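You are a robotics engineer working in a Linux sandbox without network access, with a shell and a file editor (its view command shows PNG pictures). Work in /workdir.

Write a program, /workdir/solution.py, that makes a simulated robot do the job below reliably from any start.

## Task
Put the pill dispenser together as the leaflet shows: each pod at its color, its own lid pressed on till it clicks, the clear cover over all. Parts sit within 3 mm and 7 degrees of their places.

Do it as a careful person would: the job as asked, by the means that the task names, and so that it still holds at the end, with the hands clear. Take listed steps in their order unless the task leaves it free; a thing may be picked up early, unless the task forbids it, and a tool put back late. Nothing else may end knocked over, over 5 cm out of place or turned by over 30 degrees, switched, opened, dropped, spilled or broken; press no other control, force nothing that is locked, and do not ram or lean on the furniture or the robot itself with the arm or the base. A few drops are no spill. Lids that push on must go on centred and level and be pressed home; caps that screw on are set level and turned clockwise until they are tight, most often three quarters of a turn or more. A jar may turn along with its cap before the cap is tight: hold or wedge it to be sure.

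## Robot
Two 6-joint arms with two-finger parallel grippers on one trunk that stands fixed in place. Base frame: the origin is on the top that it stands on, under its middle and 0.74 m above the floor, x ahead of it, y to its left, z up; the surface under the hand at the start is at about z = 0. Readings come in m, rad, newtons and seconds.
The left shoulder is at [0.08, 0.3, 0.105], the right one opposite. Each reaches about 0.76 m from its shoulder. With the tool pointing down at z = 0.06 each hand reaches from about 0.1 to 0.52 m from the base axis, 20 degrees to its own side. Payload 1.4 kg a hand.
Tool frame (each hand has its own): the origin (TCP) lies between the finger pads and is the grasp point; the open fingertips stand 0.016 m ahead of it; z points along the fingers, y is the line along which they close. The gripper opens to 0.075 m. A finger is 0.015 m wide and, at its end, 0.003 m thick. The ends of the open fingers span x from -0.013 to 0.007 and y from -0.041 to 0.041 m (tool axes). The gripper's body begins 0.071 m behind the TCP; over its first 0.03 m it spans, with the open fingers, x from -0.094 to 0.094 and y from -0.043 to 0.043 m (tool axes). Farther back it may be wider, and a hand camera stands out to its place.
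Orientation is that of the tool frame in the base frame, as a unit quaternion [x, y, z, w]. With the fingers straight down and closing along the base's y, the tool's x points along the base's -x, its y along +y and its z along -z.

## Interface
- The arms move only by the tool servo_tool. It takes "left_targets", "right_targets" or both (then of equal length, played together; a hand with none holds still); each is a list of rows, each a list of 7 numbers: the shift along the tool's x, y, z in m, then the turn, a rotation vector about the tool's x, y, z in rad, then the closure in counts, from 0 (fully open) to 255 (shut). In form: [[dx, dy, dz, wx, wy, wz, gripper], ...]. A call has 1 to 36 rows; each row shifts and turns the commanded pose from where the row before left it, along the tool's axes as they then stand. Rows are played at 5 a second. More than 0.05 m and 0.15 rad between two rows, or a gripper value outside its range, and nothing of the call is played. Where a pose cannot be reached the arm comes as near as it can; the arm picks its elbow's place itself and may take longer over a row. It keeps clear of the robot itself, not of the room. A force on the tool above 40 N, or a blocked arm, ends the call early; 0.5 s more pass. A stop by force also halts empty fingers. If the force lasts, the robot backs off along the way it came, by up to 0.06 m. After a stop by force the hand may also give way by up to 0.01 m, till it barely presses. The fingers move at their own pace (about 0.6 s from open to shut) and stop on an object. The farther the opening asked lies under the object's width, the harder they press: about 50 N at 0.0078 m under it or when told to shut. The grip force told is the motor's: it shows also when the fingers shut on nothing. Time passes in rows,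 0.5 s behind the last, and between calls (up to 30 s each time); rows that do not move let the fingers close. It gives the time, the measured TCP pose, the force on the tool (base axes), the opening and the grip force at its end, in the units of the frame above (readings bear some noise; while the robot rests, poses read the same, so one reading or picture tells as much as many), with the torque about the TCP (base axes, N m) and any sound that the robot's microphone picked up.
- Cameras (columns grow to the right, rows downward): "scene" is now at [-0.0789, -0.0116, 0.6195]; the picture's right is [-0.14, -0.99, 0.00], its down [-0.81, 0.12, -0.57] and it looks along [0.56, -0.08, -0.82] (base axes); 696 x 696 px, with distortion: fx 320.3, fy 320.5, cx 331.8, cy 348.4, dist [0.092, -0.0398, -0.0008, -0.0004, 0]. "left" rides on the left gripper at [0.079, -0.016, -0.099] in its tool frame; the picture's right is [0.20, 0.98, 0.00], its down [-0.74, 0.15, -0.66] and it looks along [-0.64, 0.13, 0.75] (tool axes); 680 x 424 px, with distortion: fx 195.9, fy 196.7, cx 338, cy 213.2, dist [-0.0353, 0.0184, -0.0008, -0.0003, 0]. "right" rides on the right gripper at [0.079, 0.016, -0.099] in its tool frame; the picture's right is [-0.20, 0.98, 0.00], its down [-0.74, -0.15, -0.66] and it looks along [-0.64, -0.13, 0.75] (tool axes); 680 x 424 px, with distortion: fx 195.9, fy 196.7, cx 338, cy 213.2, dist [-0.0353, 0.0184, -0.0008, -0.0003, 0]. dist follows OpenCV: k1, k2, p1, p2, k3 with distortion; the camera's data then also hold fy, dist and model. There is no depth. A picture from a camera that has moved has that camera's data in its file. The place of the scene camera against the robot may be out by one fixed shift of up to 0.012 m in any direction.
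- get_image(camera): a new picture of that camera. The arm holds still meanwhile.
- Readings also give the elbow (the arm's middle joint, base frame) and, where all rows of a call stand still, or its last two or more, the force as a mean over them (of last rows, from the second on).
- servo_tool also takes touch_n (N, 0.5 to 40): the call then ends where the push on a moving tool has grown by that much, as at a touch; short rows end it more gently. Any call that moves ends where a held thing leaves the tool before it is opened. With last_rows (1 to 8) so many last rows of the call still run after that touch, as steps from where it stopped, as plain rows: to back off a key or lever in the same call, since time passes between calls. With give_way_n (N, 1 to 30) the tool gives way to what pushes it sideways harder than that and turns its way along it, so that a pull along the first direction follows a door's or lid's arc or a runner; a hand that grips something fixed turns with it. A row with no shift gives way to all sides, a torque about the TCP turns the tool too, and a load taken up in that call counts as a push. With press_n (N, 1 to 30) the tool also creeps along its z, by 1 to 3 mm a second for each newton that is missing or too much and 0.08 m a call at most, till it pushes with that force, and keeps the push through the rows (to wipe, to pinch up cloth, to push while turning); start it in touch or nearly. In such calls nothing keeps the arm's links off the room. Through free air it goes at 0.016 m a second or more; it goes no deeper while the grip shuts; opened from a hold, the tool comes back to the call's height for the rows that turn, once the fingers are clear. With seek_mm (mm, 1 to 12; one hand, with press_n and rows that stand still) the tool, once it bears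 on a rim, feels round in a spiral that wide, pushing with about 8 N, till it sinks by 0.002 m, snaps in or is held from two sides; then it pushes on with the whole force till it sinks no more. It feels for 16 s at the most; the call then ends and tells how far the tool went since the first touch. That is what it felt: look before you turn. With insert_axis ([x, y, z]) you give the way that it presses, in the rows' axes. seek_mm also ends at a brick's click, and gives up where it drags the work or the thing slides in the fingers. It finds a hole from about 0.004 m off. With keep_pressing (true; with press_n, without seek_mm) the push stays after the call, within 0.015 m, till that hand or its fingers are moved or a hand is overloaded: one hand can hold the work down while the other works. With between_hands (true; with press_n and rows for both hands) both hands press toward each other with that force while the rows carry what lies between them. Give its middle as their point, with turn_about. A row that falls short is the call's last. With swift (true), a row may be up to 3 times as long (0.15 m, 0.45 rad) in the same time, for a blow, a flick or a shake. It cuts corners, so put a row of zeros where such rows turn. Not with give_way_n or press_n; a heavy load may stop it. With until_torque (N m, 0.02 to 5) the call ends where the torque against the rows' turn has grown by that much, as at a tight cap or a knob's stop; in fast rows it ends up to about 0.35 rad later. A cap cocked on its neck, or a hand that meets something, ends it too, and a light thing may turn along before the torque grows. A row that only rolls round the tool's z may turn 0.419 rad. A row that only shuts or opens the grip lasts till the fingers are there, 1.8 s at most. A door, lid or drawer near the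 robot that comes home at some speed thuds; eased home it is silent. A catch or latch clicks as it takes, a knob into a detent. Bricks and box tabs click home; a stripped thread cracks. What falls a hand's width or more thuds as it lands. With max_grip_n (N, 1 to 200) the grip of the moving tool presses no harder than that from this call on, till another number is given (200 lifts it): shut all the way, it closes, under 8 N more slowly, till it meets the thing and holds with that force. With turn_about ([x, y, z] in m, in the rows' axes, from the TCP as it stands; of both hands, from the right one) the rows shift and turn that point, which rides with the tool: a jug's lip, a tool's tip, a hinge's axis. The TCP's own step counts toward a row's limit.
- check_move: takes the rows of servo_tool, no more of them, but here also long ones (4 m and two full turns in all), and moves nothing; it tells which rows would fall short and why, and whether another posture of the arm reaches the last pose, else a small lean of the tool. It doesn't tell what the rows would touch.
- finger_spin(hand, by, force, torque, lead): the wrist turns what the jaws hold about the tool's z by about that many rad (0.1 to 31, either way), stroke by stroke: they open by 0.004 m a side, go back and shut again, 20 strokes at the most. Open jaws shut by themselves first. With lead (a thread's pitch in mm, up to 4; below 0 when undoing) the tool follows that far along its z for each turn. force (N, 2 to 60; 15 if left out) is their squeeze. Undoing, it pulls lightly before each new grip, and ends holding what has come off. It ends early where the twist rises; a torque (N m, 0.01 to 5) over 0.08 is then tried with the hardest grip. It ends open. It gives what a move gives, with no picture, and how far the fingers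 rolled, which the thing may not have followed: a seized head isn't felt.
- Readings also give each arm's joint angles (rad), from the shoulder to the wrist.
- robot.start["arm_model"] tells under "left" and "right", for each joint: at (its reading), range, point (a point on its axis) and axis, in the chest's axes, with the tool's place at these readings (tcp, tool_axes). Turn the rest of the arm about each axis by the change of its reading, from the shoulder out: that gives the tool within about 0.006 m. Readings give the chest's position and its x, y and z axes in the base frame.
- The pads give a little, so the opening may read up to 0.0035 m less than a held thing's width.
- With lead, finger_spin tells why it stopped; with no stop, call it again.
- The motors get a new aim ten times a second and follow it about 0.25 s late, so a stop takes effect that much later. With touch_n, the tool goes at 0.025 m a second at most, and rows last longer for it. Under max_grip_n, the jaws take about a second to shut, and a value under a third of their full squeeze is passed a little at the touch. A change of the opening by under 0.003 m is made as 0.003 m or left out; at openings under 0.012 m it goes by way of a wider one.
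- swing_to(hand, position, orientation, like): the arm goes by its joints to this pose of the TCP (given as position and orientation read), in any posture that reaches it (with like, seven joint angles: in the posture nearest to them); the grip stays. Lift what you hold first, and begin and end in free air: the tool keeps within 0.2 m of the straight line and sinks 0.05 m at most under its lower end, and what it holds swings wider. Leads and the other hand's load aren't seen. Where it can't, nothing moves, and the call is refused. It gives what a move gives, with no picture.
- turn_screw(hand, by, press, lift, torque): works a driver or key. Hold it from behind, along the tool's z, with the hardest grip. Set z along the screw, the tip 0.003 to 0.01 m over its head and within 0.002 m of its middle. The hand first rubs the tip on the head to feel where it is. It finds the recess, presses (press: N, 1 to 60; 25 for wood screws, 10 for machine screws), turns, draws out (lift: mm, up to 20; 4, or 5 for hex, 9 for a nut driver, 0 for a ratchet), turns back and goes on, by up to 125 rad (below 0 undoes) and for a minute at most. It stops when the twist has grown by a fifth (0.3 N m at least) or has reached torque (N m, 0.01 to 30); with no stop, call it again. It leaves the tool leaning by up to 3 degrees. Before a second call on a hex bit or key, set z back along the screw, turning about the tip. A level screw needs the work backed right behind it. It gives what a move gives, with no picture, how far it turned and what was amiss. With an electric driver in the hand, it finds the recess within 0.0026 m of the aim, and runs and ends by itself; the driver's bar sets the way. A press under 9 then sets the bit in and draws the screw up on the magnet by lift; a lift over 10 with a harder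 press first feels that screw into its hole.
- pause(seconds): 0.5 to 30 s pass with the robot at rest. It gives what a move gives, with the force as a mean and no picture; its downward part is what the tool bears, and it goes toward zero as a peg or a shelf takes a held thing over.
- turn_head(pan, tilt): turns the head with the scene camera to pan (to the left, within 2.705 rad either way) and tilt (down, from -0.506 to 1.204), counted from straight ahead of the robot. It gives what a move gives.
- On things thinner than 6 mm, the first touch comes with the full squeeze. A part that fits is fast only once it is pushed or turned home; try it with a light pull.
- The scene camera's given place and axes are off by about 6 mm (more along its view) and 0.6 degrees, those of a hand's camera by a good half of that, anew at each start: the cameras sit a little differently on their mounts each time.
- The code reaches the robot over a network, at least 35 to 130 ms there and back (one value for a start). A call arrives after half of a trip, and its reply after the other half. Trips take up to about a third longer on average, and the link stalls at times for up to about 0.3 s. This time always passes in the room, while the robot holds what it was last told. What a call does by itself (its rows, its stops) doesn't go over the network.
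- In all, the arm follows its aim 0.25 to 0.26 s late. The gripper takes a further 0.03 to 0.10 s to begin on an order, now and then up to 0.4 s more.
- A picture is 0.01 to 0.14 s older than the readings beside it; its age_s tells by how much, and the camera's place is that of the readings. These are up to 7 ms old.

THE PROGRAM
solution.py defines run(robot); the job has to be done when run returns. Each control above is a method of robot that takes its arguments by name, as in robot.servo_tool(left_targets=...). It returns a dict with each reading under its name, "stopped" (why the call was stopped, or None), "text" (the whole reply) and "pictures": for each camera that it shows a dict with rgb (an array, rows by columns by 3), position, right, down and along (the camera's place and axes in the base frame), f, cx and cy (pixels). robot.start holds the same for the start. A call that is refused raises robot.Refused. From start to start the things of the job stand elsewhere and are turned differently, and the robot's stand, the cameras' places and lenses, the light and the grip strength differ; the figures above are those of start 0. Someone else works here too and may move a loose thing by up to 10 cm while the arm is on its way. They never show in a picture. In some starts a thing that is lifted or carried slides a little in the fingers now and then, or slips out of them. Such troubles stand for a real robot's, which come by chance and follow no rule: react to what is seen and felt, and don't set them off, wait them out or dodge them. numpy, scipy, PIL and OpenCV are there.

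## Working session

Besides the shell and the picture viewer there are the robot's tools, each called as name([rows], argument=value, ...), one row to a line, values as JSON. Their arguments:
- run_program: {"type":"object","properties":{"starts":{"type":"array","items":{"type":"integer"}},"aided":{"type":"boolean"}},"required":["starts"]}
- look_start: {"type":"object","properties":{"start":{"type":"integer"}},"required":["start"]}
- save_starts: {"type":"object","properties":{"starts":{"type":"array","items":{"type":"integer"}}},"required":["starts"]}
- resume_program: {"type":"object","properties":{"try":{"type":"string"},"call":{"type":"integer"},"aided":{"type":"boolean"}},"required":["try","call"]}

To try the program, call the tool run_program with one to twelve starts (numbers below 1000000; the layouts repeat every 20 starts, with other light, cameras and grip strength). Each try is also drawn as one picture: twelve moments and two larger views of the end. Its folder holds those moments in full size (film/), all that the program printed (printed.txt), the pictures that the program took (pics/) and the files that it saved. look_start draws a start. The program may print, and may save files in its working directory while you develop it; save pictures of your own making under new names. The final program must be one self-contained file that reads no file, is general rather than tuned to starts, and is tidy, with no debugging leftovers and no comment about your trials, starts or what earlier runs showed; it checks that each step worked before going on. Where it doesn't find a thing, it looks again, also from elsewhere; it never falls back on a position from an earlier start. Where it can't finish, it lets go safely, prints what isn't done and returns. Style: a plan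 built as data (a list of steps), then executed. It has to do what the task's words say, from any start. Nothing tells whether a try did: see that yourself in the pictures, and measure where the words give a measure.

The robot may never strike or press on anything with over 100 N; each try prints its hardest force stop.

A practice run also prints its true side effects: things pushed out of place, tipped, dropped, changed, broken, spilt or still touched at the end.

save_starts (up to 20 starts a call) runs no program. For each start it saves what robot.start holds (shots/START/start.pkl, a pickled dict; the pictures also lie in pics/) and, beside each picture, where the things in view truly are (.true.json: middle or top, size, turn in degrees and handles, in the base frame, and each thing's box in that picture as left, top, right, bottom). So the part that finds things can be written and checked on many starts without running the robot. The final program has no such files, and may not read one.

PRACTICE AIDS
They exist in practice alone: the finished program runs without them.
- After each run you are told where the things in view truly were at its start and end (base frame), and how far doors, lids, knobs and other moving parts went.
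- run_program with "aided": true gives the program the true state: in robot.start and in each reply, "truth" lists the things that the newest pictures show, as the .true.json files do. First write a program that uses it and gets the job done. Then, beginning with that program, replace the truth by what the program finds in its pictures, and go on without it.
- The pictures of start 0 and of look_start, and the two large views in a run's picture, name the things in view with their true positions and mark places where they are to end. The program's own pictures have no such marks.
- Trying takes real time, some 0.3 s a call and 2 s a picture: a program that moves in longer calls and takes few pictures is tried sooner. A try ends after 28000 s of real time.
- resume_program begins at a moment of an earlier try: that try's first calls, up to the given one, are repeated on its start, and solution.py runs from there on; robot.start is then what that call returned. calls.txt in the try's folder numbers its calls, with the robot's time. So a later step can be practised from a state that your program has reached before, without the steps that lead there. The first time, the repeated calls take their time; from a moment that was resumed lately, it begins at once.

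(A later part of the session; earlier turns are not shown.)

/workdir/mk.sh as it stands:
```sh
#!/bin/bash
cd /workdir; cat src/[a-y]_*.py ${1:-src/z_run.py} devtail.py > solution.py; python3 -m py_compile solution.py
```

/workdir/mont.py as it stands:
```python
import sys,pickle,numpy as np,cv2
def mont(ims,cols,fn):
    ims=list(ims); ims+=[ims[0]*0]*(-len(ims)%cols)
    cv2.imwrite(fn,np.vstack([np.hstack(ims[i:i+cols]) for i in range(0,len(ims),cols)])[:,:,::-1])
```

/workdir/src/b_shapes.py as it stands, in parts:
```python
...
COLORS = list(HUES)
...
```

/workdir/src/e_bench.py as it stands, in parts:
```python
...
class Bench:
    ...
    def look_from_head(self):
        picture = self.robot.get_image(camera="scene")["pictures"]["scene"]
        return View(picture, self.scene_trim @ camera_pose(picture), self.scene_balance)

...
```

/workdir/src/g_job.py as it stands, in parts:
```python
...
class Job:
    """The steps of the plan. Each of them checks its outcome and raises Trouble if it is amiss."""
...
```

```bash
cd /workdir && cat src/g_job.py; cat dev.py; cat exp2.py
```

```text
# ---------------------------------------------------------------- the job

# Heights above its seat at which a part clears its neighbours, and at which it meets the rim.
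CLEAR_HEIGHT = {POD: 35 * MM, LID: 19 * MM, COVER: 46 * MM}
RIM_HEIGHT = 8 * MM


@dataclass
class Hold:
    """A part in the fingers."""
    arm: Arm
    part: Part
    width: float
    held: np.ndarray  # the part's pose in the tool frame
    view: View = None  # the hand camera's picture from just after the fingers closed

    def pose(self):
        return self.arm.tool() @ self.held

    def tool_for(self, place, height=0.0):
        return raised(place, height) @ inv(self.held)

    def firm(self):
        return abs(self.arm.opening + 1 * MM - self.width) < 3 * MM


class Job:
    """The steps of the plan. Each of them checks its outcome and raises Trouble if it is amiss."""

    def __init__(self, robot):
        self.bench = Bench(robot)
        self.planner = Planner(self.bench)
        self.hold = None

    def survey(self):
        self.bench.survey()

    def fit_part(self, name):
        """Bring a part to its seat, trying again in other ways if something goes wrong."""
        bench = self.bench
        part = next(part for part in bench.parts if part.name == name)
        failures = 0
        for _ in range(12):
            if part.seated:
                return
            try:
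                grasp, goal, direct = self.choose(part, whim=0.3 * failures)
                if not self.pick(part, grasp, goal if direct else None):
                    continue
                if direct:
                    self.insert(inv(bench.seat(part)) @ goal)
                else:
                    self.set_down(goal)
            except Trouble as trouble:
                note("TROUBLE", name, trouble)
                print(f"{name}: {trouble}")
                failures += 1
                self.free_hands()
        if not part.seated:
            raise Trouble("it could not be seated")

    def choose(self, part, whim):
        """The best grasp that the robot's own body allows, its goal and whether that is the seat."""
        bench = self.bench
        if part.pose is None:
            bench.hunt(part)
        for grasp, goal, direct in self.planner.moves(part, whim):
            bench.make_way_for(grasp.arm)
            way = grasp.arm.route(level(part.pose) @ grasp.tool, bench.ground + TRAVEL_HEIGHT)
            if grasp.arm.can_follow(way):
                note('plan', part.name, grasp.arm.side, grasp.pitch, grasp.width, grasp.opening, grasp.cost, 'direct' if direct else goal)
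                return grasp, goal, direct
        part.pose = None
        raise Trouble("it lies out of reach")

    def pick(self, part, grasp, seat):
        """Take the part up. False if a close look shows that the move has to be planned anew."""
        bench, arm, planned = self.bench, grasp.arm, part.pose
        over = part.shape.bounds[1, 2] - TIP_HEIGHT[part.shape] + 9 * MM
        arm.trim = np.eye(4)
        arm.set_opening(grasp.opening)
        bench.travel(arm, raised(level(planned) @ grasp.tool, over + 0.02))
        for look in range(5):
            last = part.pose
            bench.sight_part(arm, part)
            if apart(part.pose, planned) > 0.015 or abs(yaw_of(inv(planned) @ part.pose)) > 0.25:
                return False
            if seat is not None and not self.planner.may_go_to(part, seat):
                return False
            if look and apart(part.pose, last) < 4 * MM:
                break
            arm.move(raised(level(part.pose) @ grasp.tool, over), speed=0.008)
        target = level(part.pose) @ grasp.tool
        arm.move(pose(0.6 * arm.lag()) @ target, speed=0.008)
        note("at grasp", inv(target) @ arm.tool(), arm.force)
        if arm.tool()[2, 3] - target[2, 3] > 5 * MM:
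            raise Trouble("a finger came down on something")
        arm.grip(0)
        self.hold = hold = Hold(arm, part, grasp.width, between_jaws(inv(arm.tool()) @ part.pose))
        note("gripped", arm.opening * 1e3, grasp.tool @ hold.held)
        part.last_seen, part.pose = part.pose, None
        if not hold.firm():
            raise Trouble("the fingers did not close on it squarely")
        hold.view = view = arm.look()
        if part.shape is COVER:
            place, value = fit_cover(view, hold.pose(), spread(2, 0.5, 0, 0, 0, 0.3), bench.opaque())
        else:
            match = fit(view, part.shape, hold.pose(), spread(2, 1, 0.3, 0.2, 0.3, 0.5), part.color)
            place, value = match.pose, match.share
        note("held", value, inv(hold.pose()) @ place, truth_of(part))
        if value < 0.35 and seat is not None:
            raise Trouble("it does not show in the fingers as it should")
        hold.held = inv(arm.tool()) @ place
        arm.move(raised(arm.tool(), 0.02), speed=0.008, rest=0)
        return True

    def sight_held(self, view):
        """Check that the part still sits in the fingers as it was taken."""
        hold, part = self.hold, self.hold.part
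        if not hold.firm():
            raise Trouble("it has slipped from the fingers")
        if part.shape is not COVER:
            taken = hold.view.camera @ inv(hold.arm.mount) @ hold.held
            shift, likeness = drift(hold.view, view, part.shape, taken)
            if abs(shift[1]) > 0.7 or likeness < 0.6:
                note("DRIFT", shift, likeness)
            if abs(shift[1]) > 1.5 or likeness < 0.3:
                raise Trouble("it has shifted in the fingers")

    def take_aim(self):
        """Sight the held part and the holder in one picture; return the way from part to seat."""
        hold, bench = self.hold, self.bench
        view = hold.arm.look()
        self.sight_held(view)
        hiding = [] if hold.part.shape is COVER else [(hold.part.shape, hold.pose())]
        if not bench.sight_holder(hold.arm, view, hiding):
            raise Trouble("the holder does not show where it was")
        note("miss", inv(bench.seat(hold.part)) @ hold.pose() @ (np.eye(4) if (inv(bench.holder) @ hold.pose())[0, 0] > 0 else HALF_TURN), truth_of(hold.part))
        return (bench.seat(hold.part) - hold.pose())[:3, 3]

    def insert(self, turn):
        """Put the held part on its seat, turned by `turn`, and press it home."""
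        hold, bench = self.hold, self.bench
        arm, part = hold.arm, hold.part
        height = RIM_HEIGHT + 4.5 * MM
        bench.travel(arm, hold.tool_for(bench.seat(part) @ turn, CLEAR_HEIGHT[part.shape]))
        self.take_aim()
        hover = arm.solve_leaning(pose(0.6 * arm.lag()) @ hold.tool_for(bench.seat(part) @ turn, height))
        looks = landings = 0
        while True:
            # Coming in the same way each time leaves the joints' play and friction the same.
            run_up = (9 * MM * UP - 4 * MM * arm.sideways(), 6 * MM * UP)
            arm.play([*(arm.shifted(hover, way) for way in run_up), hover], speed=0.004)
            miss = self.take_aim() + height * UP
            miss[:2] += RANDOM.normal(size=2) * 0.3 * MM * np.clip(landings - 1, 0, 4)
            looks += 1
            if norm(miss[:2]) < (0.6 + 0.3 * looks) * MM:
                radial = miss - arm.sideways() * (arm.sideways() @ miss)
                if self.press(arm.shifted(hover, 0.5 * radial), height):
                    break
                miss[:2] = self.take_aim()[:2]
                arm.play([hover], speed=0.005, rest=0)
                looks, landings = 0, landings + 1
            if looks > 7 or landings > 7:
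                raise Trouble("it does not go onto its seat")
            hover = arm.shifted(hover, miss * (0.75, 0.75, 0.5))
        self.let_go()
        bench.check_seated(arm, part)

    def press(self, hover, height):
        """Lower the held part from `height` and press it home. False if it lands on the rim."""
        hold = self.hold
        arm, shape, seat = hold.arm, hold.part.shape, self.bench.seat(hold.part)
        arm.sounds = ""
        for depth in np.arange(2, 36, 6) * MM:
            arm.play([arm.shifted(hover, -(height + depth) * UP)], speed=0.004)
            gap, push = hold.pose()[2, 3] - seat[2, 3], arm.force[2]
            note("press", depth * 1e3, (inv(seat) @ hold.pose())[:3, 3] * 1e3, arm.force, arm.sounds)
            if arm.sounds and shape is LID:
                return True
            if push > 7 and gap > 4.5 * MM:
                return False
            if push > (32 if shape is LID else 9):
                return shape is not LID
        return False

    def let_go(self):
        """Ease off, open the fingers a little and draw them straight up."""
        hold, arm = self.hold, self.hold.arm
        here = arm.tool()
        arm.play([arm.joints])
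        self.hold = None
        hold.part.last_seen = hold.pose()
        arm.grip(hold.width + 0.014)
        arm.move(raised(here, 0.015), raised(here, 0.04), speed=0.01)

    def set_down(self, place):
        """Set the held part down on a free spot."""
        hold, arm = self.hold, self.hold.arm
        self.bench.travel(arm, hold.tool_for(place, 0.015))
        for height in np.arange(0, -21, -4) * MM:
            arm.move(hold.tool_for(place, height), speed=0.004)
            if arm.force[2] > 6:
                break
        note("set down", height * 1e3, arm.force[2])
        hold.part.pose, hold.part.askew, hold.part.laid_level = level(hold.pose()), False, True
        self.let_go()

    def free_hands(self):
        """Put down whatever is still held, so that the work can begin afresh."""
        hold = self.hold
        if hold is None:
            return
        place = hold.firm() and self.planner.stopover(hold.part, hold.arm, inv(hold.held), hold.pose())
        if isinstance(place, np.ndarray):
            self.set_down(place)
        else:
            self.let_go()

    def stand_clear(self):
        self.free_hands()
        self.bench.make_way_for(None)


def between_jaws(held):
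    """A part's pose in the tool frame once the jaws have centred it and turned it square."""
    axis = held[:3, abs(held[1, :3]).argmax()]
    squared = pose(turn=np.cross(axis * np.sign(axis[1]), (0, 1, 0))) @ held
    squared[:3, 3] = held[:3, 3] * (1, 0, 1)
    return squared
import glob,pickle,json,sys,time
for _f in sorted(glob.glob('/workdir/src/[a-y]_*.py')): exec(compile(open(_f).read(),_f,'exec'))
from mont import mont
np.set_printoptions(suppress=True,linewidth=200,precision=2)
def tpose(t): return upright([*t['centre'][:2],t['centre'][2]-t['size'][2]/2],np.radians(t['yaw']))
def truth(s): return {t['name']:t for c in ('scene','left','right') for t in json.load(open(f'/workdir/shots/{s}/pics/000_{c}.true.json'))['things']}
def start(s): return pickle.load(open(f'/workdir/shots/{s}/start.pkl','rb'))
def mmdeg(T): return (untwist(T)/spread(1,1,1,1,1,1)).round(1)
def draw(v,shape,T,im=None,z=2,col=(255,0,0),others=()):
    if im is None: im=cv2.resize(np.clip(v.rgb,0,255).astype('uint8'),None,fx=z,fy=z,interpolation=cv2.INTER_CUBIC)
    for p in visible_edges(v,shape,T,others)[1]: cv2.circle(im,tuple(((p+.5)*z*16-8).astype(int)),14,col,-1,cv2.LINE_AA,4)
    return im

def note(*a): pass
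class Log:
    def __init__(s,name):
        s.start,s.log,s.fits=pickle.load(open(glob.glob(f'/workdir/runs/{name}/log.pkl')[0],'rb'))
    def pic(s,n): return list(s.log[n-1][2]['pictures'].values())[0]
    def at(s,n,shape=None): return [f for f in s.fits if f['n']==n and shape in (None,f['shape'])]
    def view(s,f):
        v=View(s.pic(f['n']),f['cam'],f['wb']); v.clear=np.unpackbits(f['clear'])[:v.clear.size].reshape(v.clear.shape).astype('float32'); return v
def crop(v,shape,T,half=60,z=3,dots=True,others=()):
    im=draw(v,shape,T,z=z,col=(0,255,0),others=others) if dots else cv2.resize(np.clip(v.rgb,0,255).astype('uint8'),None,fx=z,fy=z,interpolation=cv2.INTER_CUBIC)
    c=v.project(carry(T,shape.middle[None]))[0]*z
    return cv2.getRectSubPix(im,(2*half*z,2*half*z),tuple(map(float,c.round()+.5)))
def aims(L):
    """per servo call: n, side, aim before, aim after, joints before, joints after, force, rows"""
    class R: start=L.start
    A={s:Arm(R,s) for s in('left','right')}; T={s:A[s].chain.forward(A[s].aim) for s in A}; out=[]
    for n,(name,k,o) in enumerate(L.log,1):
        if name not in('servo_tool','swing_to'): continue
        s=k.get('hand') or ('left' if 'left_targets' in k else 'right'); a=A[s]; a0=a.chain.inverse(T[s]); q0=a.joints.copy(); a.read(o)
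        if name=='swing_to': T[s]=pose(k['position'],Rotation.from_quat(k['orientation']).as_rotvec())
        else:
            for r in k[s+'_targets']: T[s]=T[s]@twist(np.array(r[:6],float))
        if o['stopped']: T[s]=a.chain.forward(a.joints)
        out.append(dict(n=n,s=s,a0=a0,a1=a.chain.inverse(T[s]),q0=q0,q1=a.joints.copy(),F=a.force,k=k,arm=a,t=o['t'],o=o))
    return out
_LIMIT=170
def run(robot):
    job=Job(robot); job.survey()
    for n in ('red pod','red lid','cover'): job.fit_part(n)
    job.stand_clear(); job.bench.look_from_head()
```

```bash
cd /workdir && cat runs/009_start0/notes.txt | cut -c1-220
```

```text
#7 holder right 0.746 353 <-2.4 9.9 -2.3 4.8 0.0 -0.1>
#9 holder right 0.875 426 <-2.7 0.3 1.2 -0.3 0.4 0.1>
#11 holder right 0.855 235 <3.2 4.0 -0.6 -0.7 -0.1 -0.5>
#13 holder right 0.889 255 <-2.9 -1.3 0.6 0.0 0.1 0.3>
#13 errors [-14.5 1.3 11.8 39.2 -37.3 -20.5 9.3 9.5 5.0 0.3 0.1 0.7] <324.4 -40.3 3.4 0.0 0.0 -85.5>
#16 holder left 0.956 367 <-11.2 12.6 -5.0 -2.1 2.9 0.0>
#18 holder left 0.795 404 <-1.4 -2.1 1.1 -0.1 0.5 -0.3>
#20 holder left 0.902 257 <0.9 7.7 -9.3 -0.3 -0.5 0.1>
#22 holder left 0.944 253 <1.5 -5.3 1.8 -0.2 -0.1 -0.5>
#22 errors [24.1 -24.9 -0.5 -50.3 -4.1 -10.3 32.0 1.5 3.5 -1.5 0.4 -0.3] <337.1 -49.9 4.6 0.0 0.0 -87.5>
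#24 True [25.2 29.9 33.1 21.8 22.3 24.8 18.8]
#24 cover from head 0.776 <459.6 -43.0 4.6 0.0 0.0 -87.4>
#25 plan red pod left 0 0.042 0.061 0 direct
#27 sight red pod 0.87 <366.2 201.0 4.2 0.0 0.0 96.8> 
#29 sight red pod 0.889 <366.1 200.6 4.8 0.0 0.0 96.5> 
#30 at grasp <0.4 -0.2 -1.1 0.0 0.2 -0.8> [0.1 0.5 1.7]
#31 gripped 41.3 <-0.3 0.0 -0.9 0.0 0.2 -0.0>
#32 held 0.936 <0.3 0.0 -0.0 -0.0 -0.0 -0.1> T[357, 209, 20] -82.0 0
#35 holder left 0.878 158 <-0.4 -0.2 0.8 -0.5 -0.2 0.1>
#35 miss <-1.5 -0.8 36.2 0.4 0.2 -0.6> T[332, 62, 67] -87.0 0
#37 holder left 0.916 142 <1.3 -1.7 0.3 -0.0 0.1 -0.3>
#37 miss <-1.1 2.5 13.5 0.4 0.1 -0.0> T[335, 62, 45] -87.0 0
#39 holder left 0.932 138 <0.2 0.3 0.2 0.1 -0.2 0.0>
#39 miss <-1.1 0.7 10.7 0.2 0.4 -0.1> T[333, 62, 42] -87.0 0
#41 holder left 0.892 140 <-0.6 0.2 -0.2 -0.0 0.1 0.1>
#41 miss <0.1 -0.1 12.6 0.2 0.3 -0.1> T[333, 61, 44] -87.0 0
#42 press 2 [-0.8 -1.0 5.1] [3.3 -4.0 17.3] 
#43 holder left 0.914 128 <-0.3 -0.1 -1.4 -0.3 -0.0 -0.0>
#43 miss <-0.5 -1.0 6.5 0.6 0.0 0.1> T[332, 62, 38] -87.0 0
#46 holder left 0.879 138 <0.7 -0.1 1.4 0.5 0.0 -0.1>
#46 miss <-0.9 -0.0 12.8 0.0 0.3 0.3> T[333, 62, 44] -86.0 0
#47 press 2 [-0.6 -0.9 4.9] [3.6 -2.3 18.8] 
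#48 holder left 0.914 128 <-0.3 -0.2 -1.3 -0.2 -0.0 0.1>
#48 miss <-0.3 -0.5 6.2 0.4 0.0 0.2> T[332, 62, 38] -86.0 0
#51 holder left 0.924 145 <0.4 -0.0 1.4 0.1 -0.0 -0.1>
#51 miss <-0.9 0.6 12.1 0.1 0.3 0.4> T[333, 62, 44] -86.0 0
#53 holder left 0.891 147 <-0.2 0.1 -0.5 -0.0 0.1 -0.0>
#53 miss <1.3 1.0 14.1 0.2 0.2 0.3> T[334, 60, 46] -86.0 0
#55 holder left 0.902 138 <0.2 -0.1 0.8 -0.1 -0.1 0.0>
#55 miss <-0.3 -1.0 9.7 0.1 0.4 0.2> T[332, 61, 41] -86.0 0
#56 press 2 [-0.0 -0.5 -0.5] [1.3 -1.8 6.4] 
#57 press 8 [-0.3 -0.4 -1.5] [1.7 -1.7 15.4] 
#61 holder left 0.899 248 <-0.6 0.4 0.3 0.1 -0.0 0.2>
#61 seated? red pod 0.99 <-0.8 -0.6 0.8 -0.5 0.8 -0.4> T[332, 61, 32] -86.0 0
#63 plan red lid right 0.08 0.042 0.061 0.08 direct
#65 sight red lid 0.797 <305.0 -309.2 5.5 0.0 0.0 56.2> 
#65 reads -0.0179
#66 plan red lid right 0.08 0.042 0.061 0.08 direct
#68 sight red lid 0.816 <305.0 -308.7 5.6 0.0 0.0 56.2> 
#70 sight red lid 0.765 <304.3 -308.1 5.5 0.0 0.0 56.5> 
#71 at grasp <1.0 0.6 -1.2 0.0 0.3 0.2> [-0.9 -1.0 1.4]
#72 gripped 41.1 <-1.2 0.0 -1.0 -0.0 0.3 0.0>
#73 held 0.794 <-0.4 -0.1 -0.0 0.0 0.0 -0.0> T[315, -298, 11] -122.0 0
#76 holder right 0.937 194 <-2.1 0.9 1.3 0.6 0.5 0.1>
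#76 miss <1.5 -2.8 17.3 -1.1 -0.6 0.5> T[330, 61, 60] -85.0 2
#78 holder right 0.954 206 <0.3 -0.4 0.8 0.2 -0.0 -0.0>
#78 miss <1.0 0.2 8.3 -0.8 -0.4 0.3> T[333, 61, 51] -86.0 1
#80 holder right 0.903 187 <-0.5 -0.2 -0.5 -0.1 -0.0 0.0>
#80 miss <0.7 0.4 12.4 -0.5 -0.1 0.3> T[333, 62, 55] -86.0 1
#81 press 2 [1.4 -0.8 1.9] [3.6 5.6 8.6] 
#82 press 8 [2.2 -0.7 0.7] [2.5 3.9 14.7] 
#83 REPLY servo_tool None snap []
#83 press 14 [2.3 -1.1 -1.1] [1.1 2.8 18.1] snap
#87 holder right 0.906 203 <0.1 -0.1 -0.8 -0.3 0.1 0.1>
#87 seated? red lid 1 <0.8 -0.2 1.1 0.4 -0.2 0.0> T[333, 60, 45] -86.0 0
#88 plan cover right 0 0.056 0.075 0 direct
#90 sight cover 0.593 <432.8 -55.3 6.0 -0.0 -0.0 -90.3> 
#91 plan cover right 0 0.056 0.075 0 direct
#93 sight cover 0.742 <431.4 -53.0 5.8 0.0 0.0 -89.6> 
#95 sight cover 0.741 <431.0 -52.5 5.5 0.0 0.0 -89.6> 
#96 at grasp <-0.3 -0.3 -4.0 -0.1 -0.2 0.2> [-0.7 -1.4 0.5]
#97 gripped 55.8 <0.5 -0.0 -4.2 0.0 -0.2 0.0>
#98 held 0.537 <-0.2 -0.5 0.0 0.0 -0.0 -0.1> T[431, -43, 26] -88.0 0
#101 holder right 0.903 417 <1.0 -0.8 -0.0 -0.2 -0.4 -0.0>
#101 miss <0.2 -2.4 43.2 -0.6 0.1 0.5> T[339, -45, 78] -85.0 1
#103 holder right 0.829 321 <-0.4 -0.8 -0.5 -0.1 -0.1 0.1>
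#103 miss <1.5 -0.5 16.7 -0.3 0.3 0.1> T[341, -47, 52] -85.0 1
#105 holder right 0.831 319 <-0.1 0.2 0.1 0.0 0.0 -0.1>
#105 miss <-0.1 -1.0 13.2 -0.4 0.2 0.4> T[340, -45, 48] -85.0 1
#106 press 2 [-0.9 -0.1 1.6] [-0.1 2.6 11.1] 
#110 holder right 0.967 494 <0.7 -0.3 0.6 -0.0 -0.0 0.1>
#110 seated? cover 0.673 <-4.4 1.5 -8.0 -1.9 2.1 0.9> T[340, -44, 38] -86.0 0
#112 real 231 cpu 9.08 pics 43
```

```bash
cd /workdir && for s in 13 14; do echo == $s; grep -n -i "cover\|press\|TROUBLE" runs/009_start$s/notes.txt | tail -22 | cut -c1-200; done; ls runs/009_start0 runs/009_start0/pics | head -70
```

```text
== 13
12:#24 cover from head 0.881 <421.8 16.1 4.0 0.0 0.0 -60.3>
29:#44 press 2 [-0.8 -0.7 0.1] [2.2 -1.9 10.4] 
50:#70 press 2 [1.6 -1.4 3.6] [2.3 4.7 9.1] 
52:#71 press 8 [1.8 -0.8 1.7] [1.6 3.1 14.4] snap
55:#77 plan cover left 0 0.056 0.075 0 direct
56:#79 sight cover 0.686 <428.2 20.9 3.7 0.0 0.0 -59.5> 
57:#81 sight cover 0.724 <427.9 21.2 3.4 0.0 0.0 -59.6> 
65:#90 press 2 [3.4 0.1 3.1] [0.0 -1.1 13.5] 
67:#94 seated? cover 0.537 <-2.9 -2.9 1.4 2.6 -0.8 -1.9> T[305, 2, 37] 101.0 0
== 14
12:#24 cover from head 0.794 <416.1 -105.7 -5.3 -0.0 -0.0 -100.6>
27:#43 press 2 [-3.8 -1.1 5.8] [2.3 -5.3 18.6] 
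36:#52 press 2 [0.0 0.4 -0.5] [2.0 -1.7 4.9] 
37:#53 press 8 [-0.1 0.2 -1.7] [1.9 -3.0 17.2] 
57:#79 press 2 [1.6 0.1 1.4] [2.8 4.8 12.9] 
59:#80 press 8 [1.4 -0.1 -0.6] [2.4 3.0 18.3] snap
62:#85 plan cover right 0 0.056 0.075 0 direct
63:#87 sight cover 0.742 <414.9 -107.7 -5.4 -0.0 -0.0 -99.3> 
64:#89 sight cover 0.744 <415.8 -108.0 -5.6 -0.0 -0.0 -99.3> 
76:#102 press 2 [-0.8 0.7 0.9] [0.0 0.0 7.6] 
77:#103 press 8 [0.1 0.8 -0.8] [-1.9 2.3 22.2] 
79:#107 seated? cover 0.661 <-1.1 1.2 -6.0 -1.1 -2.1 -0.5> T[291, -91, 29] -99.0 0
runs/009_start0:
calls.txt
film
film.png
log.pkl
notes.txt
pics
printed.txt
solution.py

runs/009_start0/pics:
000_left.json
000_left.png
000_right.json
000_right.png
000_scene.json
000_scene.png
001_left.json
001_left.png
003_right.json
003_right.png
006_scene.json
006_scene.png
008_right.json
008_right.png
011_right.json
011_right.png
013_right.json
013_right.png
016_right.json
016_right.png
020_left.json
020_left.png
022_left.json
022_left.png
025_left.json
025_left.png
027_left.json
027_left.png
030_scene.json
030_scene.png
034_left.json
034_left.png
036_left.json
036_left.png
039_left.json
039_left.png
043_left.json
043_left.png
046_left.json
046_left.png
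048_left.json
048_left.png
050_left.json
050_left.png
053_left.json
053_left.png
056_left.json
056_left.png
059_left.json
059_left.png
062_left.json
062_left.png
065_left.json
065_left.png
067_left.json
067_left.png
074_left.json
074_left.png
079_right.json
```

View /workdir/start0/pics/000_scene.png

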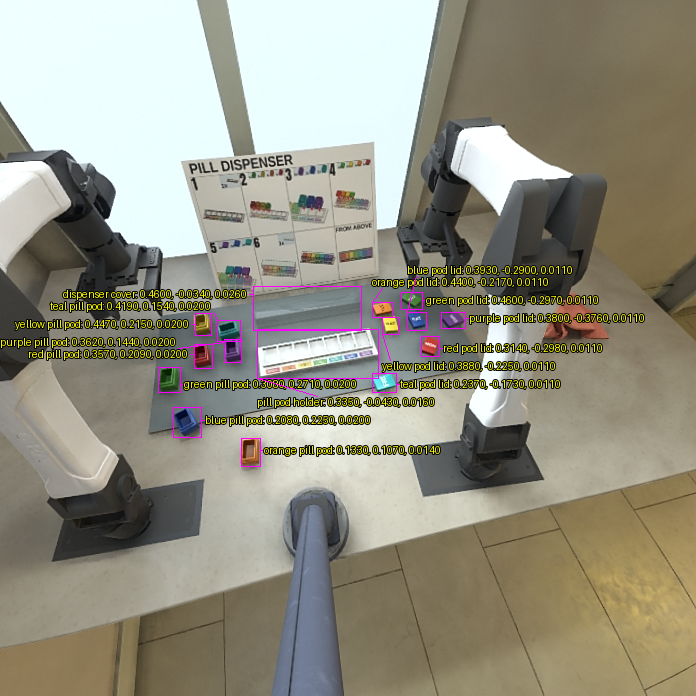

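```bash
cd /workdir && cat > src/z_run.py <<'EOF'


PLAN = ([(Job.survey,)]
        + [(Job.fit_part, f"{color} pod") for color in COLORS]
        + [(Job.fit_part, f"{color} lid") for color in COLORS]
        + [(Job.fit_part, "cover"), (Job.stand_clear,)])


def run(robot):
    job = Job(robot)
    for step, *arguments in PLAN:
        try:
            step(job, *arguments)
        except (Trouble, robot.Refused) as trouble:
            print("Not done:", step.__name__, *arguments, trouble)
            break
    job.bench.look_from_head()
EOF
./mk.sh && echo ok
```

```text
ok
```

run_program(starts=[0,1,2,3,5,7], aided=true)

```text
start 0: the program ran to its end; ended at 567 s after 429 calls; force stops 0; side effects: none; picture: runs/010_start0/film.png
truly, at the start (base frame, m): red pill pod middle [0.357, 0.209, 0.02], turned -82.0 degrees; orange pill pod middle [0.133, 0.107, 0.014], turned 87.0 degrees; yellow pill pod middle [0.447, 0.215, 0.02], turned -83.0 degrees; green pill pod middle [0.308, 0.271, 0.02], turned -88.0 degrees; teal pill pod middle [0.419, 0.154, 0.02], turned -167.0 degrees; blue pill pod middle [0.208, 0.225, 0.02], turned -63.0 degrees; purple pill pod middle [0.362, 0.144, 0.02], turned -84.0 degrees; dispenser cover middle [0.46, -0.034, 0.026], turned -86.0 degrees; red pod lid middle [0.314, -0.298, 0.011], turned -122.0 degrees; orange pod lid middle [0.44, -0.217, 0.011], turned 7.0 degrees; yellow pod lid middle [0.388, -0.225, 0.011], turned -92.0 degrees; green pod lid middle [0.46, -0.297, 0.011], turned -51.0 degrees; teal pod lid middle [0.237, -0.173, 0.011], turned 8.0 degrees; blue pod lid middle [0.393, -0.29, 0.011], turned -83.0 degrees; purple pod lid middle [0.38, -0.376, 0.011], turned 15.0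 degrees; pill pod holder middle [0.335, -0.043, 0.016], turned -86.0 degrees
truly, at the end (base frame, m): red pill pod middle [0.333, 0.061, 0.032], turned -86.0 degrees; orange pill pod middle [0.335, 0.026, 0.032], turned 94.0 degrees; yellow pill pod middle [0.338, -0.008, 0.032], turned -86.0 degrees; green pill pod middle [0.34, -0.043, 0.032], turned -86.0 degrees; teal pill pod middle [0.343, -0.078, 0.032], turned 94.0 degrees; blue pill pod middle [0.345, -0.112, 0.032], turned -85.0 degrees; purple pill pod middle [0.347, -0.146, 0.032], turned -86.0 degrees; dispenser cover middle [0.34, -0.043, 0.038], turned -86.0 degrees; red pod lid middle [0.333, 0.061, 0.045], turned -85.0 degrees; orange pod lid middle [0.335, 0.026, 0.045], turned 94.0 degrees; yellow pod lid middle [0.338, -0.008, 0.045], turned -86.0 degrees; green pod lid middle [0.34, -0.043, 0.045], turned -86.0 degrees; teal pod lid middle [0.343, -0.078, 0.045], turned 95.0 degrees; blue pod lid middle [0.345, -0.112, 0.045], turned -85.0 degrees; purple pod lid middle [0.347, -0.146, 0.045], turned -86.0 degrees; coral towel middle [0.371, -0.577, 0.021], its own corners [[0.323, -0.467, 0.006], [0.292, -0.577, 0.006], [0.28, -0.698, 0.007], [0.356, -0.484, 0.042]], 29% lying open

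start 1: the program ran to its end; ended at 644 s after 464 calls; force stops 1, the hardest at 44 N; side effects: none; picture: runs/010_start1/film.png
truly, at the start (base frame, m): red pill pod middle [0.412, 0.186, 0.014], turned -98.0 degrees; orange pill pod middle [0.229, 0.126, 0.011], turned -133.0 degrees; yellow pill pod middle [0.5, 0.167, 0.014], turned -99.0 degrees; green pill pod middle [0.378, 0.304, 0.012], turned -56.0 degrees; teal pill pod middle [0.468, 0.114, 0.014], turned 27.0 degrees; blue pill pod middle [0.273, 0.191, 0.014], turned 70.0 degrees; purple pill pod middle [0.398, 0.122, 0.014], turned -100.0 degrees; dispenser cover middle [0.443, -0.076, 0.02], turned -102.0 degrees; red pod lid middle [0.22, -0.285, 0.005], turned -105.0 degrees; orange pod lid middle [0.4, -0.273, 0.005], turned -83.0 degrees; yellow pod lid middle [0.341, -0.233, 0.005], turned 97.0 degrees; green pod lid middle [0.407, -0.373, 0.005], turned 49.0 degrees; teal pod lid middle [0.128, -0.165, -0.001], turned -93.0 degrees; blue pod lid middle [0.308, -0.303, 0.005], turned -99.0 degrees; purple pod lid middle [0.273, -0.367, 0.005], turned 152.0 degrees; pill pod board middle [0.36, -0.059, -0.003], turned -102.0 degrees
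truly, at the end (base frame, m): red pill pod middle [0.347, 0.051, 0.026], turned -102.0 degrees; orange pill pod middle [0.34, 0.017, 0.026], turned -102.0 degrees; yellow pill pod middle [0.332, -0.017, 0.026], turned -102.0 degrees; green pill pod middle [0.325, -0.052, 0.026], turned -102.0 degrees; teal pill pod middle [0.318, -0.086, 0.026], turned -102.0 degrees; blue pill pod middle [0.311, -0.12, 0.026], turned 78.0 degrees; purple pill pod middle [0.304, -0.154, 0.026], turned -102.0 degrees; dispenser cover middle [0.326, -0.05, 0.032], turned -101.0 degrees; red pod lid middle [0.347, 0.051, 0.039], turned -102.0 degrees; orange pod lid middle [0.34, 0.017, 0.039], turned -101.0 degrees; yellow pod lid middle [0.332, -0.017, 0.039], turned 78.0 degrees; green pod lid middle [0.325, -0.052, 0.039], turned -102.0 degrees; teal pod lid middle [0.318, -0.086, 0.039], turned 78.0 degrees; blue pod lid middle [0.311, -0.12, 0.039], turned -102.0 degrees; purple pod lid middle [0.304, -0.154, 0.039], turned 78.0 degrees; coral towel middle [0.208, -0.573, 0.015], its own corners [[0.192, -0.454, 0.0], [0.131, -0.552, 0.0], [0.087, -0.664, 0.001], [0.219, -0.48, 0.036]], 29% lying open
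purple lid: stopped in row 3 (right hand): the force on the tool passed its limit at 44 N (the readings are from after the stop); the commanded pose is now the measured one

start 2: the program ran to its end; ended at 549 s after 413 calls; force stops 0; side effects: none; picture: runs/010_start2/film.png
truly, at the start (base frame, m): red pill pod middle [0.32, 0.212, 0.013], turned 50.0 degrees; orange pill pod middle [0.189, 0.034, 0.013], turned 35.0 degrees; yellow pill pod middle [0.392, 0.203, 0.013], turned -75.0 degrees; green pill pod middle [0.246, 0.237, 0.013], turned -80.0 degrees; teal pill pod middle [0.422, 0.136, 0.013], turned -139.0 degrees; blue pill pod middle [0.194, 0.161, 0.013], turned -161.0 degrees; purple pill pod middle [0.318, 0.12, 0.013], turned -76.0 degrees; dispenser cover middle [0.441, -0.042, 0.019], turned -78.0 degrees; red pod lid middle [0.324, -0.324, 0.004], turned -81.0 degrees; orange pod lid middle [0.486, -0.222, 0.004], turned -73.0 degrees; yellow pod lid middle [0.398, -0.241, 0.004], turned -84.0 degrees; green pod lid middle [0.525, -0.284, 0.004], turned -12.0 degrees; teal pod lid middle [0.26, -0.285, 0.004], turned 132.0 degrees; blue pod lid middle [0.404, -0.323, 0.004], turned -148.0 degrees; purple pod lid middle [0.367, -0.414, 0.004], turned 126.0 degrees; pill pod holder middle [0.318, -0.069, 0.009], turned -78.0 degrees
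truly, at the end (base frame, m): red pill pod middle [0.301, 0.033, 0.025], turned 103.0 degrees; orange pill pod middle [0.309, -0.001, 0.025], turned 102.0 degrees; yellow pill pod middle [0.317, -0.035, 0.025], turned -77.0 degrees; green pill pod middle [0.323, -0.068, 0.025], turned -78.0 degrees; teal pill pod middle [0.332, -0.103, 0.025], turned 102.0 degrees; blue pill pod middle [0.339, -0.136, 0.025], turned -78.0 degrees; purple pill pod middle [0.346, -0.17, 0.025], turned -77.0 degrees; dispenser cover middle [0.324, -0.067, 0.031], turned -77.0 degrees; red pod lid middle [0.301, 0.033, 0.038], turned -77.0 degrees; orange pod lid middle [0.309, -0.001, 0.038], turned -77.0 degrees; yellow pod lid middle [0.317, -0.035, 0.038], turned -77.0 degrees; green pod lid middle [0.323, -0.068, 0.038], turned 102.0 degrees; teal pod lid middle [0.332, -0.103, 0.038], turned -78.0 degrees; blue pod lid middle [0.339, -0.136, 0.038], turned -77.0 degrees; purple pod lid middle [0.346, -0.17, 0.038], turned -77.0 degrees; coral towel middle [0.432, -0.592, 0.014], its own corners [[0.369, -0.49, -0.001], [0.354, -0.604, -0.001], [0.36, -0.725, 0.0], [0.404, -0.502, 0.035]], 29% lying open
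teal pod: it does not go onto its seat
purple pod: it does not show in the fingers as it should

start 3: the program ran to its end; ended at 574 s after 417 calls; force stops 0; side effects: none; picture: runs/010_start3/film.png
truly, at the start (base frame, m): red pill pod middle [0.367, 0.121, 0.012], turned -125.0 degrees; orange pill pod middle [0.17, 0.009, 0.006], turned -26.0 degrees; yellow pill pod middle [0.455, 0.161, 0.012], turned -71.0 degrees; green pill pod middle [0.338, 0.197, 0.012], turned -95.0 degrees; teal pill pod middle [0.481, 0.077, 0.012], turned -34.0 degrees; blue pill pod middle [0.26, 0.149, 0.012], turned 114.0 degrees; purple pill pod middle [0.377, 0.065, 0.012], turned -91.0 degrees; dispenser cover middle [0.47, -0.099, 0.018], turned -107.0 degrees; red pod lid middle [0.28, -0.363, 0.003], turned 145.0 degrees; orange pod lid middle [0.451, -0.284, 0.003], turned 73.0 degrees; yellow pod lid middle [0.348, -0.308, 0.003], turned 76.0 degrees; green pod lid middle [0.438, -0.407, 0.003], turned -28.0 degrees; teal pod lid middle [0.21, -0.224, 0.003], turned -27.0 degrees; blue pod lid middle [0.355, -0.369, 0.003], turned -90.0 degrees; purple pod lid middle [0.318, -0.442, 0.003], turned 80.0 degrees; pill pod board middle [0.368, -0.12, -0.005], turned -93.0 degrees
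truly, at the end (base frame, m): red pill pod middle [0.338, -0.014, 0.024], turned -93.0 degrees; orange pill pod middle [0.336, -0.049, 0.024], turned -93.0 degrees; yellow pill pod middle [0.335, -0.084, 0.024], turned -93.0 degrees; green pill pod middle [0.333, -0.118, 0.024], turned -93.0 degrees; teal pill pod middle [0.331, -0.153, 0.024], turned -93.0 degrees; blue pill pod middle [0.329, -0.188, 0.024], turned 87.0 degrees; purple pill pod middle [0.328, -0.222, 0.024], turned -93.0 degrees; dispenser cover middle [0.333, -0.12, 0.03], turned -93.0 degrees; red pod lid middle [0.338, -0.014, 0.037], turned -93.0 degrees; orange pod lid middle [0.336, -0.049, 0.037], turned -93.0 degrees; yellow pod lid middle [0.335, -0.084, 0.037], turned -93.0 degrees; green pod lid middle [0.333, -0.118, 0.037], turned -93.0 degrees; teal pod lid middle [0.331, -0.153, 0.037], turned -93.0 degrees; blue pod lid middle [0.329, -0.188, 0.037], turned -93.0 degrees; purple pod lid middle [0.328, -0.222, 0.037], turned -93.0 degrees; coral towel middle [0.298, -0.652, 0.013], its own corners [[0.264, -0.537, -0.002], [0.22, -0.643, -0.002], [0.194, -0.761, -0.001], [0.294, -0.558, 0.034]], 29% lying open
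teal lid: stopped in row 4 (right hand): the held thing left the tool; the commanded pose is now the measured one

start 5: the program ran to its end; ended at 494 s after 370 calls; force stops 0; side effects: none; picture: runs/010_start5/film.png
truly, at the start (base frame, m): red pill pod middle [0.33, 0.261, 0.011], turned 96.0 degrees; orange pill pod middle [0.097, 0.073, 0.005], turned 11.0 degrees; yellow pill pod middle [0.383, 0.311, 0.011], turned 130.0 degrees; green pill pod middle [0.272, 0.34, 0.011], turned -109.0 degrees; teal pill pod middle [0.418, 0.213, 0.011], turned -71.0 degrees; blue pill pod middle [0.196, 0.215, 0.011], turned -174.0 degrees; purple pill pod middle [0.33, 0.192, 0.011], turned -75.0 degrees; dispenser cover middle [0.455, 0.032, 0.017], turned -77.0 degrees; red pod lid middle [0.342, -0.252, 0.003], turned -80.0 degrees; orange pod lid middle [0.511, -0.172, 0.003], turned 85.0 degrees; yellow pod lid middle [0.428, -0.167, 0.003], turned -29.0 degrees; green pod lid middle [0.522, -0.234, 0.003], turned -164.0 degrees; teal pod lid middle [0.238, -0.206, -0.003], turned 8.0 degrees; blue pod lid middle [0.43, -0.231, 0.003], turned -74.0 degrees; purple pod lid middle [0.401, -0.305, 0.003], turned -82.0 degrees; coral towel middle [0.454, -0.518, 0.013], its own corners [[0.389, -0.417, -0.003], [0.376, -0.531, -0.003], [0.383, -0.652, -0.002], [0.424, -0.429, 0.034]], 29% lying open
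truly, at the end (base frame, m): red pill pod middle [0.315, 0.106, 0.023], turned 103.0 degrees; orange pill pod middle [0.323, 0.072, 0.023], turned -77.0 degrees; yellow pill pod middle [0.33, 0.038, 0.023], turned 103.0 degrees; green pill pod middle [0.338, 0.005, 0.023], turned 103.0 degrees; teal pill pod middle [0.346, -0.029, 0.023], turned -76.0 degrees; blue pill pod middle [0.355, -0.064, 0.023], turned 103.0 degrees; purple pill pod middle [0.363, -0.097, 0.023], turned -76.0 degrees; dispenser cover middle [0.338, 0.003, 0.029], turned -77.0 degrees; red pod lid middle [0.315, 0.106, 0.037], turned -77.0 degrees; orange pod lid middle [0.323, 0.072, 0.037], turned 103.0 degrees; yellow pod lid middle [0.33, 0.038, 0.037], turned 103.0 degrees; green pod lid middle [0.338, 0.005, 0.037], turned -76.0 degrees; teal pod lid middle [0.346, -0.029, 0.037], turned -76.0 degrees; blue pod lid middle [0.355, -0.064, 0.037], turned -76.0 degrees; purple pod lid middle [0.363, -0.097, 0.037], turned -76.0 degrees; coral towel middle [0.454, -0.518, 0.013], its own corners [[0.389, -0.417, -0.003], [0.376, -0.531, -0.003], [0.383, -0.652, -0.002], [0.424, -0.429, 0.034]], 29% lying open

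start 7: the program ran to its end; ended at 316 s after 548 calls; force stops 0; side effects: none; picture: runs/010_start7/film.png
truly, at the start (base frame, m): red pill pod middle [0.3, 0.299, 0.013], turned 94.0 degrees; orange pill pod middle [0.119, 0.185, 0.007], turned -14.0 degrees; yellow pill pod middle [0.385, 0.318, 0.013], turned -144.0 degrees; green pill pod middle [0.229, 0.324, 0.013], turned -59.0 degrees; teal pill pod middle [0.39, 0.233, 0.013], turned -77.0 degrees; blue pill pod middle [0.17, 0.282, 0.013], turned 3.0 degrees; purple pill pod middle [0.301, 0.222, 0.013], turned -81.0 degrees; dispenser cover middle [0.387, 0.063, 0.019], turned 96.0 degrees; red pod lid middle [0.245, -0.227, 0.005], turned -146.0 degrees; orange pod lid middle [0.411, -0.144, 0.005], turned -109.0 degrees; yellow pod lid middle [0.328, -0.155, 0.005], turned 176.0 degrees; green pod lid middle [0.452, -0.239, 0.005], turned 80.0 degrees; teal pod lid middle [0.098, -0.153, -0.001], turned 179.0 degrees; blue pod lid middle [0.387, -0.223, 0.005], turned -163.0 degrees; purple pod lid middle [0.315, -0.279, 0.005], turned -88.0 degrees; coral towel middle [0.344, -0.498, 0.015], its own corners [[0.29, -0.39, -0.001], [0.265, -0.502, 0.0], [0.259, -0.622, 0.001], [0.324, -0.405, 0.036]], 29% lying open
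truly, at the end (base frame, m): red pill pod middle [0.275, 0.139, 0.025], turned 97.0 degrees; orange pill pod middle [0.28, 0.105, 0.029], turned -83.0 degrees; yellow pill pod middle [0.283, 0.07, 0.025], turned 97.0 degrees; green pill pod middle [0.288, 0.035, 0.025], turned -84.0 degrees; teal pill pod middle [0.292, 0.0, 0.025], turned -83.0 degrees; blue pill pod middle [0.17, 0.282, 0.013], turned 3.0 degrees; purple pill pod middle [0.301, 0.222, 0.013], turned -81.0 degrees; dispenser cover middle [0.387, 0.063, 0.019], turned 96.0 degrees; red pod lid middle [0.245, -0.227, 0.005], turned -146.0 degrees; orange pod lid middle [0.411, -0.144, 0.005], turned -109.0 degrees; yellow pod lid middle [0.328, -0.155, 0.005], turned 176.0 degrees; green pod lid middle [0.452, -0.239, 0.005], turned 80.0 degrees; teal pod lid middle [0.098, -0.153, -0.001], turned 179.0 degrees; blue pod lid middle [0.387, -0.222, 0.005], turned -163.0 degrees; purple pod lid middle [0.315, -0.279, 0.005], turned -88.0 degrees; coral towel middle [0.344, -0.498, 0.015], its own corners [[0.29, -0.39, -0.001], [0.265, -0.502, 0.0], [0.259, -0.622, 0.001], [0.324, -0.405, 0.036]], 29% lying open
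blue pod: it lies out of reach
blue pod: it lies out of reach
blue pod: it lies out of reach
blue pod: it lies out of reach
blue pod: it lies out of reach
blue pod: it lies out of reach
blue pod: it lies out of reach
blue pod: it lies out of reach
blue pod: it lies out of reach
blue pod: it lies out of reach
blue pod: it lies out of reach
blue pod: it lies out of reach
Not done: fit_part blue pod it could not be seated
```

```bash
cd /workdir && grep -n "orange pod" runs/010_start7/notes.txt | cut -c1-200; awk '/plan orange pod/,/seated\? orange/' runs/010_start7/notes.txt | grep -v holder | cut -c1-200 | tail -40; grep CHECK runs/010_start7/notes.txt | cut -c1-420 | sed -n '1p;5p;12p;20p'; grep -h "seated?" runs/010_start*/notes.txt | wc -l
```

```text
29:#46 plan orange pod left 0 0.042 0.061 0 direct
30:#48 sight orange pod 0.828 <119.3 184.9 -10.0 0.0 0.0 166.5> 
31:#50 sight orange pod 0.886 <119.3 184.4 -10.0 0.0 0.0 -13.3> 
45:#67 seated? orange pod 0.736 <1.4 -0.1 5.1 -1.2 -4.6 0.6> T[280, 103, 29] -82.0 17
#46 plan orange pod left 0 0.042 0.061 0 direct
#48 sight orange pod 0.828 <119.3 184.9 -10.0 0.0 0.0 166.5> 
#50 sight orange pod 0.886 <119.3 184.4 -10.0 0.0 0.0 -13.3> 
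#51 at grasp <0.4 0.4 -1.4 0.0 0.3 0.4> [-1.2 -0.8 0.9]
#52 gripped 41 <0.6 0.0 -1.3 -0.0 -0.3 0.0>
#53 held 0.844 <0.2 -0.0 0.1 0.0 0.0 0.2> T[119, 186, 7] -13.0 0
#56 miss <0.9 -1.6 35.1 -0.2 -0.5 0.4> T[278, 104, 62] -83.0 0
#58 miss <-1.2 0.4 13.8 -0.1 -0.3 0.2> T[280, 106, 41] -83.0 0
#60 miss <-1.2 0.6 13.5 -0.4 0.1 0.2> T[280, 106, 40] -83.0 1
#62 miss <-0.2 0.2 13.3 -0.5 0.1 0.1> T[280, 105, 40] -84.0 1
#63 press 2 [-3.1 -1.1 4.2] [2.1 -3.8 22.3] 
#67 seated? orange pod 0.736 <1.4 -0.1 5.1 -1.2 -4.6 0.6> T[280, 103, 29] -82.0 17
#140 CHECK left hand would fall short: row 17, 18 (row 17: the arm would meet the robot's body; short by 0.011 m and 0.0 rad; no clear posture reaches the last pose from here; it does with the tool turned by [-0.017, 0.262, 0.0] rad about the base axes)
#144 CHECK left hand would fall short: row 16, 17, 18 (row 16: the arm would meet the robot's body; short by 0.018 m and 0.0 rad; no clear posture reaches the last pose from here; it does with the tool turned by [0.314, 0.401, 0.105] rad about the base axes)
#151 CHECK left hand would fall short: row 17, 18 (row 17: the arm would meet the robot's body; short by 0.018 m and 0.0 rad; no clear posture reaches the last pose from here; it does with the tool turned by [0.175, 0.192, 0.017] rad about the base axes)
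#159 CHECK left hand would fall short: row 16, 17 (row 16: the arm would meet the robot's body; short by 0.008 m and 0.0 rad; another posture of the arm reaches the last pose)
80
```

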